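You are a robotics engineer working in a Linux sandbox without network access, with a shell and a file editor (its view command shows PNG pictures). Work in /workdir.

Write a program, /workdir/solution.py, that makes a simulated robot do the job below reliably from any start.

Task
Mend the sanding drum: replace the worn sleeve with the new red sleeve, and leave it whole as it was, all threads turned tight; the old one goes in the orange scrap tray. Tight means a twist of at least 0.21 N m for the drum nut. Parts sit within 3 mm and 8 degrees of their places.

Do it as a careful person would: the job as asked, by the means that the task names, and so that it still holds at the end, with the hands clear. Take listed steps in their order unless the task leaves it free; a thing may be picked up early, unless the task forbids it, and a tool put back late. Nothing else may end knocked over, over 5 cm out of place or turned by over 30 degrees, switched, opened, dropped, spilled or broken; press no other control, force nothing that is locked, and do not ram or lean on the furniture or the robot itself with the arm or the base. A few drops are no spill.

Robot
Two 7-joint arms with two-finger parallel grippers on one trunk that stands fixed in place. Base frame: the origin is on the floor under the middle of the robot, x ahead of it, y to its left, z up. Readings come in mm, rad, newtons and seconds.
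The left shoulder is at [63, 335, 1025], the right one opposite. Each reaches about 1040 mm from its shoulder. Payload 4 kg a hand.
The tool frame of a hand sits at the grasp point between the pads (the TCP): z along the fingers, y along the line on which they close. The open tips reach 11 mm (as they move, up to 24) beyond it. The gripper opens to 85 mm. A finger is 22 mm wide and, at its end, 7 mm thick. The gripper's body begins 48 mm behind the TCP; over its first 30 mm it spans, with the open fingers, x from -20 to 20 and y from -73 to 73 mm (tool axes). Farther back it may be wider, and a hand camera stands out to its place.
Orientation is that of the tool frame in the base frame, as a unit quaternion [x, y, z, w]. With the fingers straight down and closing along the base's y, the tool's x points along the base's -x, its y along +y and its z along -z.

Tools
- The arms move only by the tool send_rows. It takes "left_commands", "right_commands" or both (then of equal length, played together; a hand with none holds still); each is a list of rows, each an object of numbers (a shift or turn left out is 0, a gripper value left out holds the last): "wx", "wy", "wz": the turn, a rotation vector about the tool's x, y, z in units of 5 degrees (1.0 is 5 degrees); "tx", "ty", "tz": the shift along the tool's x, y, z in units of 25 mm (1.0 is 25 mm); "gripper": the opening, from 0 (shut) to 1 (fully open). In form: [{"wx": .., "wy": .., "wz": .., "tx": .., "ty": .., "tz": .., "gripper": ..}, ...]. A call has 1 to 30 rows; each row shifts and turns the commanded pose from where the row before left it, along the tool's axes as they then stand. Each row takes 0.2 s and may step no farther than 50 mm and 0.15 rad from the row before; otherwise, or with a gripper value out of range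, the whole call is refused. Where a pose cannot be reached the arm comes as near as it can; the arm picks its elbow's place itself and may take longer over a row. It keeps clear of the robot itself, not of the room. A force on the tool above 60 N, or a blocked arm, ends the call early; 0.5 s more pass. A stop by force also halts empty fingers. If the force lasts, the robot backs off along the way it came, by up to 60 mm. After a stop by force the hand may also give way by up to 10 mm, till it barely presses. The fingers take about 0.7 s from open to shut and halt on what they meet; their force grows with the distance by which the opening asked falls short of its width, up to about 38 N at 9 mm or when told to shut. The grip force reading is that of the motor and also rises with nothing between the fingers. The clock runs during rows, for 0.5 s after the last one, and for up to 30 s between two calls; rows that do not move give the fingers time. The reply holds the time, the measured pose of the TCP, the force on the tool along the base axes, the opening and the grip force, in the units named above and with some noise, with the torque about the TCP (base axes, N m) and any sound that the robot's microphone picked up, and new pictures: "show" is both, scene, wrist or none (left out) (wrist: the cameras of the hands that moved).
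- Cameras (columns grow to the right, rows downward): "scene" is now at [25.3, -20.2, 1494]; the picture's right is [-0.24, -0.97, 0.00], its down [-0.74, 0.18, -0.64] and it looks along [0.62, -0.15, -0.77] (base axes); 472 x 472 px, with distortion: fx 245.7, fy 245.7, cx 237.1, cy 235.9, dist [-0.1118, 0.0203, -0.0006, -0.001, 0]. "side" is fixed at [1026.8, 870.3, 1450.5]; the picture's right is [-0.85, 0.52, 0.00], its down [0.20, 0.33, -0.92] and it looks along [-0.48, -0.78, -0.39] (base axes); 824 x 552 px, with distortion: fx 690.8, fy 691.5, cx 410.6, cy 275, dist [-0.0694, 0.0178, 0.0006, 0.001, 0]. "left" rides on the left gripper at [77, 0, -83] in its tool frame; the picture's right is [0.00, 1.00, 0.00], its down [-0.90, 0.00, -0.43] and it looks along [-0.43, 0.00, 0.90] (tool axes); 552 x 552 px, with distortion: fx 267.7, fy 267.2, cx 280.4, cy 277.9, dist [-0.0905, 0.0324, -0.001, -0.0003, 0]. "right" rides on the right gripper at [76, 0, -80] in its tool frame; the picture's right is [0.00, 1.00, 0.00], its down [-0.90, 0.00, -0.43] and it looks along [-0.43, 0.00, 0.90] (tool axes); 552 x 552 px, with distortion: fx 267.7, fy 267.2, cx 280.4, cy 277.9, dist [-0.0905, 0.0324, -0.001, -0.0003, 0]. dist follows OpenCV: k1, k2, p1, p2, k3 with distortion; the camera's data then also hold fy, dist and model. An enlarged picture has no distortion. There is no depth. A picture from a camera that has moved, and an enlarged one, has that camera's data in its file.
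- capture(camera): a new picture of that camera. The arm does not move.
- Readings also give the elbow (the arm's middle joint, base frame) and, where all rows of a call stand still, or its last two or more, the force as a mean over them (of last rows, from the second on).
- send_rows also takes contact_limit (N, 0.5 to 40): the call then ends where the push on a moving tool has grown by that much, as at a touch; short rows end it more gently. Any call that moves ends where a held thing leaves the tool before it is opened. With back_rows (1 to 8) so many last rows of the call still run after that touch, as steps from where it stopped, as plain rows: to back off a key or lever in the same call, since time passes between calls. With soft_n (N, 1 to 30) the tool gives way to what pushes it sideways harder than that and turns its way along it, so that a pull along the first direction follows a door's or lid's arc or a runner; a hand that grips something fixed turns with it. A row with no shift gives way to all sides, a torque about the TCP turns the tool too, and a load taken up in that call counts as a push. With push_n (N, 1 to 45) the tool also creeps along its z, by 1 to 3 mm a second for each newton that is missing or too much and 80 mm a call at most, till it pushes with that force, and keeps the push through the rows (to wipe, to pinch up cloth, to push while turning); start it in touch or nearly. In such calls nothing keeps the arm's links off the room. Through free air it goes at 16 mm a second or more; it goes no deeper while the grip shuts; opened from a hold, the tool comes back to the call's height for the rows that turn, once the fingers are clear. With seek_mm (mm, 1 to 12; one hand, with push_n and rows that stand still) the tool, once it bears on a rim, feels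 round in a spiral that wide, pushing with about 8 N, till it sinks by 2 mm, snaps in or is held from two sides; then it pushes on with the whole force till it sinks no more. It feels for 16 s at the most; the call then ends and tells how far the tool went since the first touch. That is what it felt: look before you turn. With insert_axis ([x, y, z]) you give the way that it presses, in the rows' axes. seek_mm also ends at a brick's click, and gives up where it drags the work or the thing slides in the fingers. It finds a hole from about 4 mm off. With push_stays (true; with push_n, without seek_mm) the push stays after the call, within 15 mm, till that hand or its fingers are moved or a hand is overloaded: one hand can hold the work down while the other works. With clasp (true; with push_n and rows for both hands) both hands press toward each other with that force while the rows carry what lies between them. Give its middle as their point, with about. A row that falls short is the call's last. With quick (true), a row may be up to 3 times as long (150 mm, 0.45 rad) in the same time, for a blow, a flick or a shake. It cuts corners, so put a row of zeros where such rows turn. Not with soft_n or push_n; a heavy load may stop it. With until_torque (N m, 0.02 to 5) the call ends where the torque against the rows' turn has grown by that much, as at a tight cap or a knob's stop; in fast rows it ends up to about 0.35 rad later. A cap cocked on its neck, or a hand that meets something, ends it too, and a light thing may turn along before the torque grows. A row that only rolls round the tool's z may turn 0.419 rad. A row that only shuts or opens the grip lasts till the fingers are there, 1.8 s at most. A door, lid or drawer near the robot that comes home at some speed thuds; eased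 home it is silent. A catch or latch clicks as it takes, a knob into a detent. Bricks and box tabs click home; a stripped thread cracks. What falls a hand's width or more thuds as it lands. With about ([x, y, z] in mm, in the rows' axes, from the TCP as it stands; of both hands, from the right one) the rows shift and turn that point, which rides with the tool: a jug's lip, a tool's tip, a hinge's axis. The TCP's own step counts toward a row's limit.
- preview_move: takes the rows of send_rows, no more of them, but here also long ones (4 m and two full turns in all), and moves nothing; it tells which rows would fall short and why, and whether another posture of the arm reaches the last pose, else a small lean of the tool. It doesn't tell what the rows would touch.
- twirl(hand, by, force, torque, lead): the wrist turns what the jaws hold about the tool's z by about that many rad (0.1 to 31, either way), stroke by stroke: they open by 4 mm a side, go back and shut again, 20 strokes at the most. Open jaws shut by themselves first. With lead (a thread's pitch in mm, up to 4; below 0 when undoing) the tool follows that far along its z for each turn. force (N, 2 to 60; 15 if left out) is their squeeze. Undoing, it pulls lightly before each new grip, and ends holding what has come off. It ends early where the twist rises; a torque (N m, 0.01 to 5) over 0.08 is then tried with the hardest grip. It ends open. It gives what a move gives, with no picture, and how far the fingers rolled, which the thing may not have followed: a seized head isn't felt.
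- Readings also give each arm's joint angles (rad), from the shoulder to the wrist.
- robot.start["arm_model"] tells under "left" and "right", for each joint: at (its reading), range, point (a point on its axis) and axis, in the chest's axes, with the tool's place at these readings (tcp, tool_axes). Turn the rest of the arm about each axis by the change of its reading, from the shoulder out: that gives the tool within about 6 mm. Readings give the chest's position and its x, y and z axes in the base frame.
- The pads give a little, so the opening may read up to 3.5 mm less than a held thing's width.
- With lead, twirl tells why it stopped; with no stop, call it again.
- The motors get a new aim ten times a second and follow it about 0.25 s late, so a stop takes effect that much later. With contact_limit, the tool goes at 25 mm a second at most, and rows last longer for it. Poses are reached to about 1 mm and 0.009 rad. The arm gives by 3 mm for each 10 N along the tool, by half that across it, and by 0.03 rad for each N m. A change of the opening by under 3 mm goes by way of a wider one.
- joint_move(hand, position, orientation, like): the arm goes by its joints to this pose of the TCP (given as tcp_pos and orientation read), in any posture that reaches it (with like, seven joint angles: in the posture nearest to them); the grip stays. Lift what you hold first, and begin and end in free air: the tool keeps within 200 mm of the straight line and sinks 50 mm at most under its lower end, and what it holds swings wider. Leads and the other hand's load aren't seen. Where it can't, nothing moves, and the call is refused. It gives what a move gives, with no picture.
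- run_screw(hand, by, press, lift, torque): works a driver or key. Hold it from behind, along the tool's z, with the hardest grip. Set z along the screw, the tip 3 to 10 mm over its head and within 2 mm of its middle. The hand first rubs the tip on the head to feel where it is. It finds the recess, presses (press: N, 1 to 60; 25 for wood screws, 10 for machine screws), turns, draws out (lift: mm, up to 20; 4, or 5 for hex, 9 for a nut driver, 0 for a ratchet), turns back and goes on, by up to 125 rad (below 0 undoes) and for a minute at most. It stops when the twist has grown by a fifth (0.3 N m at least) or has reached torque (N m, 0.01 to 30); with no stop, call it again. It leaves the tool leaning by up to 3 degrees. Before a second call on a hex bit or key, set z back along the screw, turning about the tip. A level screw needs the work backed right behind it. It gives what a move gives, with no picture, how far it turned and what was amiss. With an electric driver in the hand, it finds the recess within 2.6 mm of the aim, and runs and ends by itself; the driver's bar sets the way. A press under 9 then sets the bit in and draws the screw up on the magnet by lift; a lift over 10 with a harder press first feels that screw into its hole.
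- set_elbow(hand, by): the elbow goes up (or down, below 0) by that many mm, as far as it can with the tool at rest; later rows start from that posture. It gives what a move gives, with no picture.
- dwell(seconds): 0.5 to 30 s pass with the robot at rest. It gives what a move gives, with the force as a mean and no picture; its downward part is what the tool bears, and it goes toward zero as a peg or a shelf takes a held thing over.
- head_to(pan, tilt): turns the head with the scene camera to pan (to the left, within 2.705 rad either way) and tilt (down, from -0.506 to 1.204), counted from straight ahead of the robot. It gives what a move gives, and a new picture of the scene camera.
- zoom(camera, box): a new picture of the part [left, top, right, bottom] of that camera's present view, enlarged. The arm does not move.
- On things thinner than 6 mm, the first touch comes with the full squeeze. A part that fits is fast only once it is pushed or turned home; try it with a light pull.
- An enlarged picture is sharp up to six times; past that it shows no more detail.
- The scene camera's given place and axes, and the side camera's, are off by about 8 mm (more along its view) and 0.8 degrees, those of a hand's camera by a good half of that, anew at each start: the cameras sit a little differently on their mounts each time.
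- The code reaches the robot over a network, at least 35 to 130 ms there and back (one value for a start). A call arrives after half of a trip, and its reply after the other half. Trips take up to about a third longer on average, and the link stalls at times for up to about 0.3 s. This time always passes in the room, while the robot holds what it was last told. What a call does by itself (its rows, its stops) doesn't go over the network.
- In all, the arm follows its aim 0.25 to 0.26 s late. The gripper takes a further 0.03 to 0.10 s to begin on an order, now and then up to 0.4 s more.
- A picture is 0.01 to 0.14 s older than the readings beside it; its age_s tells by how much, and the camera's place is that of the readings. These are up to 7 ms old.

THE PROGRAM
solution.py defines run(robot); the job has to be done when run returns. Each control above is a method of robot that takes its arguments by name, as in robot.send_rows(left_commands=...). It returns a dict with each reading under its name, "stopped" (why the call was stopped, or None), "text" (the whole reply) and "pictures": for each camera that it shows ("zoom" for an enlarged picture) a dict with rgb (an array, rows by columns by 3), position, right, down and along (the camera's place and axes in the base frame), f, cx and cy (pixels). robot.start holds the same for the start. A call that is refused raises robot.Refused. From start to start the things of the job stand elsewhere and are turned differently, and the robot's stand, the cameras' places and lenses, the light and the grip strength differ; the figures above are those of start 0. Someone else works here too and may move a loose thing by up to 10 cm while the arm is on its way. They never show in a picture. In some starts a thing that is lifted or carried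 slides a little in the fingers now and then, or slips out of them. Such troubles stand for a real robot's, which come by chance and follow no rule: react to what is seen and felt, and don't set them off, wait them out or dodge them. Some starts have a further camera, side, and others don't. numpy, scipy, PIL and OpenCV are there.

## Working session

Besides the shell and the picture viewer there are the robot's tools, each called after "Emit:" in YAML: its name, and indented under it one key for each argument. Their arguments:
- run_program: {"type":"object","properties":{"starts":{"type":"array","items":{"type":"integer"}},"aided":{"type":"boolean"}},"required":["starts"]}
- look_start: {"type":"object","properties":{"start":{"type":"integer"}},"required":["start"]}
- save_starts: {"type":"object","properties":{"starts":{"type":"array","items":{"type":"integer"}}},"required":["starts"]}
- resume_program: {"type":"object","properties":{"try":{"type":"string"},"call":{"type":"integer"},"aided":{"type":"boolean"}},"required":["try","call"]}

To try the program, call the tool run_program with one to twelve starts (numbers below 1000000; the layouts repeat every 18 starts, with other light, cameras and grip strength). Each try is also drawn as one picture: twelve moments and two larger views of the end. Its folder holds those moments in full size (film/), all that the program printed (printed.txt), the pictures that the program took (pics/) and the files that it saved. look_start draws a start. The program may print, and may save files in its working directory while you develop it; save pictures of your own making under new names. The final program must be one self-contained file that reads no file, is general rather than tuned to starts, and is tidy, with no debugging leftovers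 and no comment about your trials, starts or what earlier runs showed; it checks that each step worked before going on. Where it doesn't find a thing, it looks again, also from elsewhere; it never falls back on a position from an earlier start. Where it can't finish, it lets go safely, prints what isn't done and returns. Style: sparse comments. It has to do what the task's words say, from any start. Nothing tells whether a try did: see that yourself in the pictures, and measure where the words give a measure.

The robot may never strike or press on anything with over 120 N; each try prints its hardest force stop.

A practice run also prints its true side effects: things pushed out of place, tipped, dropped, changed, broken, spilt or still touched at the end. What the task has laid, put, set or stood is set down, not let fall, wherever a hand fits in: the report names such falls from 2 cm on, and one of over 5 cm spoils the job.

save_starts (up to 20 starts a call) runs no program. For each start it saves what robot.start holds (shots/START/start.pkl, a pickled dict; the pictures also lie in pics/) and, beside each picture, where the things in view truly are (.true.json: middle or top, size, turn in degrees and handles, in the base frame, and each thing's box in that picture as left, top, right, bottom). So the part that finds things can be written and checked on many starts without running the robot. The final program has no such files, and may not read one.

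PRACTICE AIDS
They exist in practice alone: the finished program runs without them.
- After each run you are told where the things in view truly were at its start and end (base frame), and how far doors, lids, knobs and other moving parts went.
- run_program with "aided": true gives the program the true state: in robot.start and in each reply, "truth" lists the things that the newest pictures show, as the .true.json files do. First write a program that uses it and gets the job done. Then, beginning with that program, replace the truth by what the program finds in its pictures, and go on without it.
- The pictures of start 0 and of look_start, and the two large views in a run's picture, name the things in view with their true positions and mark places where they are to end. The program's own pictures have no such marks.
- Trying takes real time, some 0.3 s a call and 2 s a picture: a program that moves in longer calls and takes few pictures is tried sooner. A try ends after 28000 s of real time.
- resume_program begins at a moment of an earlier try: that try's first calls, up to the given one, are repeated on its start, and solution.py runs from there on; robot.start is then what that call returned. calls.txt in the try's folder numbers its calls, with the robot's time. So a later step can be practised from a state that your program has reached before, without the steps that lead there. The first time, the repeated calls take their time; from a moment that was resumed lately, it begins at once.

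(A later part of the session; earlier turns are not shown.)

Emit:
run_program:
  starts: [235,236,237,238,239,240,241,242,243,244,245,246]

```text
start 235: the program ran to its end; ended at 713 s after 332 calls; force stops 0; side effects: none; picture: runs/030_start235/film.png
truly, at the start (base frame, mm): new red sleeve middle [530.0, -97.0, 823.0], turned 168.0 degrees; blue parting ring middle [619.0, -46.0, 879.0], turned 135.0 degrees; yellow sleeve middle [619.0, -46.0, 896.0], turned 135.0 degrees; pressure plate middle [619.0, -46.0, 913.0], turned 135.0 degrees; drum nut middle [619.0, -46.0, 924.0], turned 135.0 degrees; worn sleeve middle [619.0, -46.0, 862.0], turned 135.0 degrees; scrap top [714.0, -141.0, 814.0], turned 135.0 degrees; drum arbor middle [619.0, -46.0, 870.0], turned 135.0 degrees; drum repair board middle [598.0, -67.0, 819.0], turned 135.0 degrees
truly, at the end (base frame, mm): new red sleeve middle [618.0, -45.0, 862.0], turned 113.0 degrees; blue parting ring middle [619.0, -46.0, 879.0], turned 144.0 degrees; yellow sleeve middle [619.0, -45.0, 896.0], turned 144.0 degrees; pressure plate middle [618.0, -45.0, 912.0], turned 144.0 degrees; drum nut middle [619.0, -45.0, 923.0], turned -2.0 degrees; worn sleeve middle [714.0, -143.0, 827.0], turned -146.0 degrees; scrap top [714.0, -142.0, 814.0], turned 135.0 degrees; drum arbor middle [619.0, -45.0, 870.0], turned 131.0 degrees; drum repair board middle [597.0, -67.0, 819.0], turned 134.0 degrees; orange scrap tray middle [714.0, -142.0, 824.0], turned 135.0 degrees; hilt button middle [789.0, 60.0, 839.0], slid to -0.0 (shut 0.0, open 2.0); prop hilt middle [827.0, 26.0, 818.0], turned 138.0 degrees; paste wax tin lid middle [884.0, 120.0, 830.0], turned 135.0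 degrees; paste wax tin middle [884.0, 120.0, 816.0], turned 135.0 degrees; wooden mallet middle [799.0, 318.0, 829.0], turned -139.0 degrees
truly, parts that move: hilt button slides from 0 (shut) to 2 (open) mm: -0 at the start, -0 to -0 on the way, -0 at the end
The drum is mended.
calls 332 time 713.1

start 236: the program ran to its end; ended at 658 s after 324 calls; force stops 0; side effects: none; picture: runs/030_start236/film.png
truly, at the start (base frame, mm): new red sleeve middle [448.0, 172.0, 823.0], turned 109.0 degrees; blue parting ring middle [513.0, 60.0, 879.0], turned 135.0 degrees; yellow sleeve middle [513.0, 60.0, 896.0], turned 135.0 degrees; pressure plate middle [513.0, 60.0, 913.0], turned 135.0 degrees; drum nut middle [513.0, 60.0, 924.0], turned 135.0 degrees; worn sleeve middle [513.0, 60.0, 862.0], turned 135.0 degrees; scrap top [608.0, -35.0, 814.0], turned 135.0 degrees; drum arbor middle [513.0, 60.0, 870.0], turned 135.0 degrees; drum repair board middle [491.0, 39.0, 819.0], turned 135.0 degrees; orange scrap tray middle [608.0, -35.0, 824.0], turned 135.0 degrees; hilt button middle [683.0, 167.0, 839.0], slid to -0.0 (shut 0.0, open 2.0); prop hilt middle [721.0, 132.0, 818.0], turned 138.0 degrees
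truly, at the end (base frame, mm): new red sleeve middle [513.0, 61.0, 862.0], turned 101.0 degrees; blue parting ring middle [513.0, 60.0, 879.0], turned 129.0 degrees; yellow sleeve middle [513.0, 61.0, 896.0], turned 128.0 degrees; pressure plate middle [513.0, 62.0, 912.0], turned 127.0 degrees; drum nut middle [513.0, 61.0, 923.0], turned 154.0 degrees; worn sleeve middle [607.0, -37.0, 827.0], turned 151.0 degrees; scrap top [607.0, -36.0, 814.0], turned 134.0 degrees; drum arbor middle [513.0, 61.0, 870.0], turned 131.0 degrees; drum repair board middle [491.0, 40.0, 819.0], turned 134.0 degrees; orange scrap tray middle [607.0, -36.0, 824.0], turned 134.0 degrees; hilt button middle [683.0, 167.0, 839.0], slid to -0.0 (shut 0.0, open 2.0); prop hilt middle [721.0, 132.0, 818.0], turned 138.0 degrees; paste wax tin lid middle [778.0, 226.0, 830.0], turned 135.0 degrees; wooden mallet middle [693.0, 424.0, 829.0], turned -139.0 degrees; paste wax tin middle [778.0, 226.0, 816.0], turned 135.0 degrees
truly, parts that move: hilt button slides from 0 (shut) to 2 (open) mm: -0 at the start, -0 to -0 on the way, -0 at the end
The drum is mended.
calls 324 time 657.5

start 237: the program ran to its end; ended at 697 s after 352 calls; force stops 0; side effects: none; picture: runs/030_start237/film.png
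truly, at the start (base frame, mm): new red sleeve middle [449.0, -128.0, 823.0], turned 159.0 degrees; blue parting ring middle [548.0, -117.0, 879.0], turned 135.0 degrees; yellow sleeve middle [548.0, -117.0, 896.0], turned 135.0 degrees; pressure plate middle [548.0, -117.0, 913.0], turned 135.0 degrees; drum nut middle [548.0, -117.0, 924.0], turned 135.0 degrees; worn sleeve middle [548.0, -117.0, 862.0], turned 135.0 degrees; scrap top [643.0, -212.0, 814.0], turned 135.0 degrees; drum arbor middle [548.0, -117.0, 870.0], turned 135.0 degrees; drum repair board middle [527.0, -138.0, 819.0], turned 135.0 degrees; wooden mallet middle [728.0, 247.0, 829.0], turned -139.0 degrees; hilt button middle [718.0, -10.0, 839.0], slid to -0.0 (shut 0.0, open 2.0); prop hilt middle [756.0, -44.0, 818.0], turned 138.0 degrees; orange scrap tray middle [643.0, -212.0, 824.0], turned 135.0 degrees; paste wax tin lid middle [813.0, 49.0, 830.0], turned 135.0 degrees
truly, at the end (base frame, mm): new red sleeve middle [546.0, -115.0, 862.0], turned 153.0 degrees; blue parting ring middle [547.0, -116.0, 879.0], turned 130.0 degrees; yellow sleeve middle [547.0, -115.0, 896.0], turned 130.0 degrees; pressure plate middle [547.0, -115.0, 912.0], turned 129.0 degrees; drum nut middle [547.0, -116.0, 923.0], turned 28.0 degrees; worn sleeve middle [641.0, -214.0, 827.0], turned 124.0 degrees; scrap top [642.0, -213.0, 814.0], turned 134.0 degrees; drum arbor middle [547.0, -116.0, 870.0], turned 134.0 degrees; drum repair board middle [525.0, -137.0, 819.0], turned 134.0 degrees; orange scrap tray middle [642.0, -213.0, 824.0], turned 134.0 degrees; hilt button middle [718.0, -10.0, 839.0], slid to -0.0 (shut 0.0, open 2.0); prop hilt middle [756.0, -44.0, 818.0], turned 138.0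 degrees; paste wax tin lid middle [813.0, 49.0, 830.0], turned 135.0 degrees; wooden mallet middle [728.0, 247.0, 829.0], turned -139.0 degrees; paste wax tin middle [813.0, 49.0, 816.0], turned 135.0 degrees
truly, parts that move: hilt button slides from 0 (shut) to 2 (open) mm: -0 at the start, -0 to -0 on the way, -0 at the end
Trying again: the yellow sleeve left the fingers.
The drum is mended.
calls 352 time 697.1

start 238: the program ran to its end; ended at 759 s after 377 calls; force stops 0; side effects: none; picture: runs/030_start238/film.png
truly, at the start (base frame, mm): new red sleeve middle [554.0, 69.0, 823.0], turned 164.0 degrees; blue parting ring middle [654.0, -11.0, 879.0], turned 135.0 degrees; yellow sleeve middle [654.0, -11.0, 896.0], turned 135.0 degrees; pressure plate middle [654.0, -11.0, 913.0], turned 135.0 degrees; drum nut middle [654.0, -11.0, 924.0], turned 135.0 degrees; worn sleeve middle [654.0, -11.0, 862.0], turned 135.0 degrees; scrap top [750.0, -106.0, 814.0], turned 135.0 degrees
truly, at the end (base frame, mm): new red sleeve middle [653.0, -11.0, 862.0], turned 159.0 degrees; blue parting ring middle [654.0, -11.0, 879.0], turned 134.0 degrees; yellow sleeve middle [653.0, -11.0, 896.0], turned 133.0 degrees; pressure plate middle [653.0, -11.0, 912.0], turned 126.0 degrees; drum nut middle [654.0, -11.0, 923.0], turned 165.0 degrees; worn sleeve middle [750.0, -104.0, 827.0], turned 153.0 degrees; scrap top [749.0, -107.0, 814.0], turned 135.0 degrees; drum arbor middle [654.0, -10.0, 870.0], turned 137.0 degrees; drum repair board middle [632.0, -32.0, 819.0], turned 135.0 degrees; orange scrap tray middle [749.0, -107.0, 824.0], turned 135.0 degrees; hilt button middle [824.0, 96.0, 839.0], slid to -0.0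 (shut 0.0, open 2.0); prop hilt middle [862.0, 62.0, 818.0], turned 138.0 degrees; paste wax tin lid middle [919.0, 156.0, 830.0], turned 135.0 degrees; wooden mallet middle [834.0, 354.0, 829.0], turned -139.0 degrees; paste wax tin middle [919.0, 156.0, 816.0], turned 135.0 degrees
truly, parts that move: hilt button slides from 0 (shut) to 2 (open) mm: -0 at the start, -0 to -0 on the way, -0 at the end
Trying again: the red sleeve is not where it was.
Trying again: the pressure plate left the fingers.
Trying again: the drum does not look whole.
The drum is mended.
calls 377 time 758.5

start 239: the program ran to its end; ended at 626 s after 323 calls; force stops 0; side effects: none; picture: runs/030_start239/film.png
truly, at the start (base frame, mm): new red sleeve middle [370.0, 19.0, 823.0], turned -119.0 degrees; blue parting ring middle [513.0, -81.0, 879.0], turned 135.0 degrees; yellow sleeve middle [513.0, -81.0, 896.0], turned 135.0 degrees; pressure plate middle [513.0, -81.0, 913.0], turned 135.0 degrees; drum nut middle [513.0, -81.0, 924.0], turned 135.0 degrees; worn sleeve middle [513.0, -81.0, 862.0], turned 135.0 degrees; scrap top [608.0, -177.0, 814.0], turned 135.0 degrees; drum arbor middle [513.0, -81.0, 870.0], turned 135.0 degrees; wooden mallet middle [693.0, 283.0, 829.0], turned -139.0 degrees; hilt button middle [683.0, 25.0, 839.0], slid to -0.0 (shut 0.0, open 2.0); drum repair board middle [491.0, -103.0, 819.0], turned 135.0 degrees; prop hilt middle [721.0, -9.0, 818.0], turned 138.0 degrees; paste wax tin lid middle [778.0, 85.0, 830.0], turned 135.0 degrees; orange scrap tray middle [608.0, -177.0, 824.0], turned 135.0 degrees; paste wax tin middle [778.0, 85.0, 816.0], turned 135.0 degrees
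truly, at the end (base frame, mm): new red sleeve middle [513.0, -83.0, 862.0], turned -124.0 degrees; blue parting ring middle [513.0, -83.0, 879.0], turned 133.0 degrees; yellow sleeve middle [513.0, -83.0, 896.0], turned 132.0 degrees; pressure plate middle [512.0, -83.0, 912.0], turned 131.0 degrees; drum nut middle [513.0, -82.0, 923.0], turned 9.0 degrees; worn sleeve middle [608.0, -180.0, 827.0], turned 124.0 degrees; scrap top [608.0, -178.0, 814.0], turned 135.0 degrees; drum arbor middle [513.0, -82.0, 870.0], turned 133.0 degrees; drum repair board middle [491.0, -103.0, 819.0], turned 135.0 degrees; orange scrap tray middle [608.0, -178.0, 824.0], turned 135.0 degrees; hilt button middle [683.0, 25.0, 839.0], slid to -0.0 (shut 0.0, open 2.0); prop hilt middle [721.0, -9.0, 818.0], turned 138.0 degrees; wooden mallet middle [693.0, 283.0, 829.0], turned -139.0 degrees; paste wax tin lid middle [778.0, 85.0, 830.0], turned 135.0 degrees; paste wax tin middle [778.0, 85.0, 816.0], turned 135.0 degrees
truly, parts that move: hilt button slides from 0 (shut) to 2 (open) mm: -0 at the start, -0 to -0 on the way, -0 at the end
The drum is mended.
calls 323 time 625.6

start 240: the program ran to its end; ended at 627 s after 323 calls; force stops 0; side effects: none; picture: runs/030_start240/film.png
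truly, at the start (base frame, mm): new red sleeve middle [441.0, -25.0, 823.0], turned -13.0 degrees; blue parting ring middle [548.0, -46.0, 879.0], turned 135.0 degrees; yellow sleeve middle [548.0, -46.0, 896.0], turned 135.0 degrees; pressure plate middle [548.0, -46.0, 913.0], turned 135.0 degrees; drum nut middle [548.0, -46.0, 924.0], turned 135.0 degrees; worn sleeve middle [548.0, -46.0, 862.0], turned 135.0 degrees; scrap top [643.0, -141.0, 814.0], turned 135.0 degrees; drum arbor middle [548.0, -46.0, 870.0], turned 135.0 degrees; drum repair board middle [527.0, -67.0, 819.0], turned 135.0 degrees
truly, at the end (base frame, mm): new red sleeve middle [547.0, -45.0, 862.0], turned -7.0 degrees; blue parting ring middle [548.0, -45.0, 879.0], turned 128.0 degrees; yellow sleeve middle [546.0, -45.0, 896.0], turned 127.0 degrees; pressure plate middle [547.0, -46.0, 912.0], turned 126.0 degrees; drum nut middle [547.0, -45.0, 923.0], turned -11.0 degrees; worn sleeve middle [637.0, -143.0, 827.0], turned 107.0 degrees; scrap top [640.0, -143.0, 814.0], turned 134.0 degrees; drum arbor middle [547.0, -45.0, 870.0], turned 130.0 degrees; drum repair board middle [525.0, -66.0, 819.0], turned 133.0 degrees; orange scrap tray middle [640.0, -143.0, 824.0], turned 134.0 degrees; hilt button middle [718.0, 60.0, 839.0], slid to -0.0 (shut 0.0, open 2.0); prop hilt middle [756.0, 26.0, 818.0], turned 138.0 degrees; paste wax tin lid middle [813.0, 120.0, 830.0], turned 135.0 degrees; wooden mallet middle [728.0, 318.0, 829.0], turned -139.0 degrees; paste wax tin middle [813.0, 120.0, 816.0], turned 135.0 degrees
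truly, parts that move: hilt button slides from 0 (shut) to 2 (open) mm: -0 at the start, -0 to -0 on the way, -0 at the end
The drum is mended.
calls 323 time 626.6

start 241: the program ran to its end; ended at 724 s after 372 calls; force stops 0; side effects: none; picture: runs/030_start241/film.png
truly, at the start (base frame, mm): new red sleeve middle [468.0, 125.0, 823.0], turned -15.0 degrees; blue parting ring middle [455.0, 30.0, 879.0], turned 90.0 degrees; yellow sleeve middle [455.0, 30.0, 896.0], turned 90.0 degrees; pressure plate middle [455.0, 30.0, 913.0], turned 90.0 degrees; drum nut middle [455.0, 30.0, 924.0], turned 90.0 degrees; worn sleeve middle [455.0, 30.0, 862.0], turned 90.0 degrees; scrap top [455.0, -105.0, 814.0], turned 90.0 degrees; drum arbor middle [455.0, 30.0, 870.0], turned 90.0 degrees; orange scrap tray middle [455.0, -105.0, 824.0], turned 90.0 degrees; drum repair board middle [425.0, 30.0, 819.0], turned 90.0 degrees; hilt button middle [651.0, -15.0, 839.0], slid to -0.0 (shut 0.0, open 2.0); prop hilt middle [653.0, -66.0, 818.0], turned 93.0 degrees; paste wax tin lid middle [760.0, -40.0, 830.0], turned 90.0 degrees; paste wax tin middle [760.0, -40.0, 816.0], turned 90.0 degrees; wooden mallet middle [840.0, 160.0, 829.0], turned 176.0 degrees
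truly, at the end (base frame, mm): new red sleeve middle [453.0, 30.0, 862.0], turned 70.0 degrees; blue parting ring middle [454.0, 29.0, 879.0], turned 90.0 degrees; yellow sleeve middle [454.0, 31.0, 896.0], turned 83.0 degrees; pressure plate middle [454.0, 31.0, 912.0], turned 91.0 degrees; drum nut middle [454.0, 30.0, 923.0], turned 150.0 degrees; worn sleeve middle [452.0, -105.0, 827.0], turned 20.0 degrees; scrap top [453.0, -104.0, 814.0], turned 90.0 degrees; drum arbor middle [454.0, 30.0, 870.0], turned 91.0 degrees; drum repair board middle [424.0, 31.0, 819.0], turned 89.0 degrees; orange scrap tray middle [453.0, -104.0, 824.0], turned 90.0 degrees; hilt button middle [651.0, -15.0, 839.0], slid to -0.0 (shut 0.0, open 2.0); prop hilt middle [653.0, -66.0, 818.0], turned 93.0 degrees; paste wax tin lid middle [760.0, -40.0, 830.0], turned 90.0 degrees; paste wax tin middle [760.0, -40.0, 816.0], turned 90.0 degrees; wooden mallet middle [840.0, 160.0, 829.0], turned 176.0 degrees
truly, parts that move: hilt button slides from 0 (shut) to 2 (open) mm: -0 at the start, -0 to -0 on the way, -0 at the end
Trying again: the drum nut does not go onto the arbor as it is held.
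The drum is mended.
calls 372 time 724.2

start 242: the program ran to its end; ended at 640 s after 322 calls; force stops 0; side effects: none; picture: runs/030_start242/film.png
truly, at the start (base frame, mm): new red sleeve middle [439.0, 21.0, 823.0], turned -18.0 degrees; blue parting ring middle [477.0, 95.0, 879.0], turned 135.0 degrees; yellow sleeve middle [477.0, 95.0, 896.0], turned 135.0 degrees; pressure plate middle [477.0, 95.0, 913.0], turned 135.0 degrees; drum nut middle [477.0, 95.0, 924.0], turned 135.0 degrees; worn sleeve middle [477.0, 95.0, 862.0], turned 135.0 degrees; scrap top [573.0, 0.0, 814.0], turned 135.0 degrees; drum arbor middle [477.0, 95.0, 870.0], turned 135.0 degrees; orange scrap tray middle [573.0, 0.0, 824.0], turned 135.0 degrees; drum repair board middle [456.0, 74.0, 819.0], turned 135.0 degrees; hilt button middle [648.0, 202.0, 839.0], slid to -0.0 (shut 0.0, open 2.0); wooden mallet middle [658.0, 460.0, 829.0], turned -139.0 degrees
truly, at the end (base frame, mm): new red sleeve middle [477.0, 95.0, 862.0], turned -64.0 degrees; blue parting ring middle [476.0, 95.0, 879.0], turned 133.0 degrees; yellow sleeve middle [476.0, 95.0, 896.0], turned 132.0 degrees; pressure plate middle [477.0, 96.0, 912.0], turned 131.0 degrees; drum nut middle [477.0, 96.0, 923.0], turned 157.0 degrees; worn sleeve middle [573.0, -3.0, 827.0], turned 149.0 degrees; scrap top [572.0, 0.0, 814.0], turned 135.0 degrees; drum arbor middle [477.0, 96.0, 870.0], turned 135.0 degrees; drum repair board middle [455.0, 74.0, 819.0], turned 135.0 degrees; orange scrap tray middle [572.0, 0.0, 824.0], turned 135.0 degrees; hilt button middle [648.0, 202.0, 839.0], slid to -0.0 (shut 0.0, open 2.0); prop hilt middle [686.0, 168.0, 818.0], turned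 138.0 degrees; wooden mallet middle [658.0, 460.0, 829.0], turned -139.0 degrees; paste wax tin lid middle [742.0, 262.0, 830.0], turned 135.0 degrees; paste wax tin middle [742.0, 262.0, 816.0], turned 135.0 degrees
truly, parts that move: hilt button slides from 0 (shut) to 2 (open) mm: -0 at the start, -0 to -0 on the way, -0 at the end
The drum is mended.
calls 322 time 639.8

start 243: the program ran to its end; ended at 638 s after 323 calls; force stops 0; side effects: none; picture: runs/030_start243/film.png
truly, at the start (base frame, mm): new red sleeve middle [435.0, 1.0, 823.0], turned -4.0 degrees; blue parting ring middle [583.0, -81.0, 879.0], turned 135.0 degrees; yellow sleeve middle [583.0, -81.0, 896.0], turned 135.0 degrees; pressure plate middle [583.0, -81.0, 913.0], turned 135.0 degrees; drum nut middle [583.0, -81.0, 924.0], turned 135.0 degrees; worn sleeve middle [583.0, -81.0, 862.0], turned 135.0 degrees; scrap top [679.0, -177.0, 814.0], turned 135.0 degrees; drum arbor middle [583.0, -81.0, 870.0], turned 135.0 degrees; drum repair board middle [562.0, -103.0, 819.0], turned 135.0 degrees; hilt button middle [754.0, 25.0, 839.0], slid to -0.0 (shut 0.0, open 2.0); wooden mallet middle [764.0, 283.0, 829.0], turned -139.0 degrees; orange scrap tray middle [679.0, -177.0, 824.0], turned 135.0 degrees; prop hilt middle [792.0, -9.0, 818.0], turned 138.0 degrees
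truly, at the end (base frame, mm): new red sleeve middle [583.0, -81.0, 862.0], turned 6.0 degrees; blue parting ring middle [583.0, -80.0, 879.0], turned 133.0 degrees; yellow sleeve middle [582.0, -82.0, 896.0], turned 132.0 degrees; pressure plate middle [583.0, -80.0, 912.0], turned 146.0 degrees; drum nut middle [583.0, -81.0, 923.0], turned -4.0 degrees; worn sleeve middle [679.0, -175.0, 827.0], turned 110.0 degrees; scrap top [678.0, -177.0, 814.0], turned 135.0 degrees; drum arbor middle [583.0, -81.0, 870.0], turned 134.0 degrees; drum repair board middle [562.0, -102.0, 819.0], turned 135.0 degrees; orange scrap tray middle [678.0, -177.0, 824.0], turned 135.0 degrees; hilt button middle [754.0, 25.0, 839.0], slid to -0.0 (shut 0.0, open 2.0); prop hilt middle [792.0, -9.0, 818.0], turned 138.0 degrees; paste wax tin lid middle [849.0, 85.0, 830.0], turned 135.0 degrees; wooden mallet middle [764.0, 283.0, 829.0], turned -139.0 degrees; paste wax tin middle [849.0, 85.0, 816.0], turned 135.0 degrees
truly, parts that move: hilt button slides from 0 (shut) to 2 (open) mm: -0 at the start, -0 to -0 on the way, -0 at the end
The drum is mended.
calls 323 time 638.0

start 244: the program ran to its end; ended at 714 s after 348 calls; force stops 0; side effects: none; picture: runs/030_start244/film.png
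truly, at the start (base frame, mm): new red sleeve middle [460.0, 75.0, 823.0], turned 159.0 degrees; blue parting ring middle [583.0, -11.0, 879.0], turned 135.0 degrees; yellow sleeve middle [583.0, -11.0, 896.0], turned 135.0 degrees; pressure plate middle [583.0, -11.0, 913.0], turned 135.0 degrees; drum nut middle [583.0, -11.0, 924.0], turned 135.0 degrees; worn sleeve middle [583.0, -11.0, 862.0], turned 135.0 degrees; scrap top [679.0, -106.0, 814.0], turned 135.0 degrees; drum arbor middle [583.0, -11.0, 870.0], turned 135.0 degrees; drum repair board middle [562.0, -32.0, 819.0], turned 135.0 degrees; hilt button middle [754.0, 96.0, 839.0], slid to -0.0 (shut 0.0, open 2.0); wooden mallet middle [764.0, 354.0, 829.0], turned -139.0 degrees
truly, at the end (base frame, mm): new red sleeve middle [584.0, -10.0, 862.0], turned -179.0 degrees; blue parting ring middle [584.0, -11.0, 879.0], turned 129.0 degrees; yellow sleeve middle [584.0, -11.0, 896.0], turned 144.0 degrees; pressure plate middle [583.0, -11.0, 912.0], turned 132.0 degrees; drum nut middle [584.0, -10.0, 923.0], turned -7.0 degrees; worn sleeve middle [681.0, -106.0, 827.0], turned 107.0 degrees; scrap top [678.0, -106.0, 814.0], turned 135.0 degrees; drum arbor middle [584.0, -10.0, 870.0], turned 130.0 degrees; drum repair board middle [562.0, -31.0, 819.0], turned 134.0 degrees; orange scrap tray middle [678.0, -106.0, 824.0], turned 135.0 degrees; hilt button middle [754.0, 96.0, 839.0], slid to -0.0 (shut 0.0, open 2.0); prop hilt middle [792.0, 62.0, 818.0], turned 138.0 degrees; paste wax tin lid middle [849.0, 156.0, 830.0], turned 135.0 degrees; wooden mallet middle [764.0, 354.0, 829.0], turned -139.0 degrees; paste wax tin middle [849.0, 156.0, 816.0], turned 135.0 degrees
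truly, parts that move: hilt button slides from 0 (shut) to 2 (open) mm: -0 at the start, -0 to -0 on the way, -0 at the end
Trying again: the pressure plate is not where it was.
The drum is mended.
calls 348 time 714.1

start 245: the program ran to its end; ended at 648 s after 329 calls; force stops 0; side effects: none; picture: runs/030_start245/film.png
truly, at the start (base frame, mm): new red sleeve middle [360.0, 128.0, 823.0], turned -23.0 degrees; blue parting ring middle [405.0, -20.0, 879.0], turned 90.0 degrees; yellow sleeve middle [405.0, -20.0, 896.0], turned 90.0 degrees; pressure plate middle [405.0, -20.0, 913.0], turned 90.0 degrees; drum nut middle [405.0, -20.0, 924.0], turned 90.0 degrees; worn sleeve middle [405.0, -20.0, 862.0], turned 90.0 degrees; scrap top [405.0, -155.0, 814.0], turned 90.0 degrees; orange scrap tray middle [405.0, -155.0, 824.0], turned 90.0 degrees; drum arbor middle [405.0, -20.0, 870.0], turned 90.0 degrees; drum repair board middle [375.0, -20.0, 819.0], turned 90.0 degrees; hilt button middle [601.0, -65.0, 839.0], slid to -0.0 (shut 0.0, open 2.0); prop hilt middle [603.0, -116.0, 818.0], turned 93.0 degrees; paste wax tin lid middle [710.0, -90.0, 830.0], turned 90.0 degrees
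truly, at the end (base frame, mm): new red sleeve middle [403.0, -21.0, 862.0], turned -22.0 degrees; blue parting ring middle [404.0, -21.0, 879.0], turned 86.0 degrees; yellow sleeve middle [403.0, -20.0, 896.0], turned 86.0 degrees; pressure plate middle [404.0, -21.0, 912.0], turned 85.0 degrees; drum nut middle [403.0, -21.0, 923.0], turned -171.0 degrees; worn sleeve middle [404.0, -156.0, 827.0], turned 50.0 degrees; scrap top [402.0, -155.0, 814.0], turned 90.0 degrees; drum arbor middle [403.0, -21.0, 870.0], turned 89.0 degrees; drum repair board middle [373.0, -20.0, 819.0], turned 90.0 degrees; orange scrap tray middle [402.0, -155.0, 824.0], turned 90.0 degrees; hilt button middle [601.0, -65.0, 839.0], slid to -0.0 (shut 0.0, open 2.0); prop hilt middle [603.0, -116.0, 818.0], turned 93.0 degrees; paste wax tin lid middle [710.0, -90.0, 830.0], turned 90.0 degrees; paste wax tin middle [710.0, -90.0, 816.0], turned 90.0 degrees; wooden mallet middle [790.0, 110.0, 829.0], turned 176.0 degrees
truly, parts that move: hilt button slides from 0 (shut) to 2 (open) mm: -0 at the start, -0 to -0 on the way, -0 at the end; screw case lid turns from 0 (shut) to 115 (open) degrees: -0 at the start, -0 to -0 on the way, -0 at the end
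The drum is mended.
calls 329 time 647.8

start 246: the program ran to its end; ended at 618 s after 321 calls; force stops 0; side effects: none; picture: runs/030_start246/film.png
truly, at the start (base frame, mm): new red sleeve middle [485.0, 4.0, 823.0], turned 57.0 degrees; blue parting ring middle [513.0, -81.0, 879.0], turned 135.0 degrees; yellow sleeve middle [513.0, -81.0, 896.0], turned 135.0 degrees; pressure plate middle [513.0, -81.0, 913.0], turned 135.0 degrees; drum nut middle [513.0, -81.0, 924.0], turned 135.0 degrees; worn sleeve middle [513.0, -81.0, 862.0], turned 135.0 degrees; scrap top [608.0, -177.0, 814.0], turned 135.0 degrees; drum arbor middle [513.0, -81.0, 870.0], turned 135.0 degrees; wooden mallet middle [693.0, 283.0, 829.0], turned -139.0 degrees; drum repair board middle [491.0, -103.0, 819.0], turned 135.0 degrees; hilt button middle [683.0, 25.0, 839.0], slid to -0.0 (shut 0.0, open 2.0); orange scrap tray middle [608.0, -177.0, 824.0], turned 135.0 degrees; prop hilt middle [721.0, -9.0, 818.0], turned 138.0 degrees; paste wax tin lid middle [778.0, 85.0, 830.0], turned 135.0 degrees; paste wax tin middle [778.0, 85.0, 816.0], turned 135.0 degrees
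truly, at the end (base frame, mm): new red sleeve middle [512.0, -81.0, 862.0], turned 94.0 degrees; blue parting ring middle [513.0, -80.0, 879.0], turned 130.0 degrees; yellow sleeve middle [511.0, -81.0, 896.0], turned 128.0 degrees; pressure plate middle [511.0, -80.0, 912.0], turned 127.0 degrees; drum nut middle [512.0, -80.0, 923.0], turned 8.0 degrees; worn sleeve middle [606.0, -175.0, 827.0], turned 124.0 degrees; scrap top [607.0, -176.0, 814.0], turned 135.0 degrees; drum arbor middle [512.0, -80.0, 870.0], turned 132.0 degrees; drum repair board middle [491.0, -101.0, 819.0], turned 134.0 degrees; orange scrap tray middle [607.0, -176.0, 824.0], turned 135.0 degrees; hilt button middle [683.0, 25.0, 839.0], slid to -0.0 (shut 0.0, open 2.0); prop hilt middle [721.0, -9.0, 818.0], turned 138.0 degrees; wooden mallet middle [693.0, 283.0, 829.0], turned -139.0 degrees; paste wax tin lid middle [778.0, 85.0, 830.0], turned 135.0 degrees; paste wax tin middle [778.0, 85.0, 816.0], turned 135.0 degrees
truly, parts that move: hilt button slides from 0 (shut) to 2 (open) mm: -0 at the start, -0 to -0 on the way, -0 at the end
The drum is mended.
calls 321 time 618.2
```

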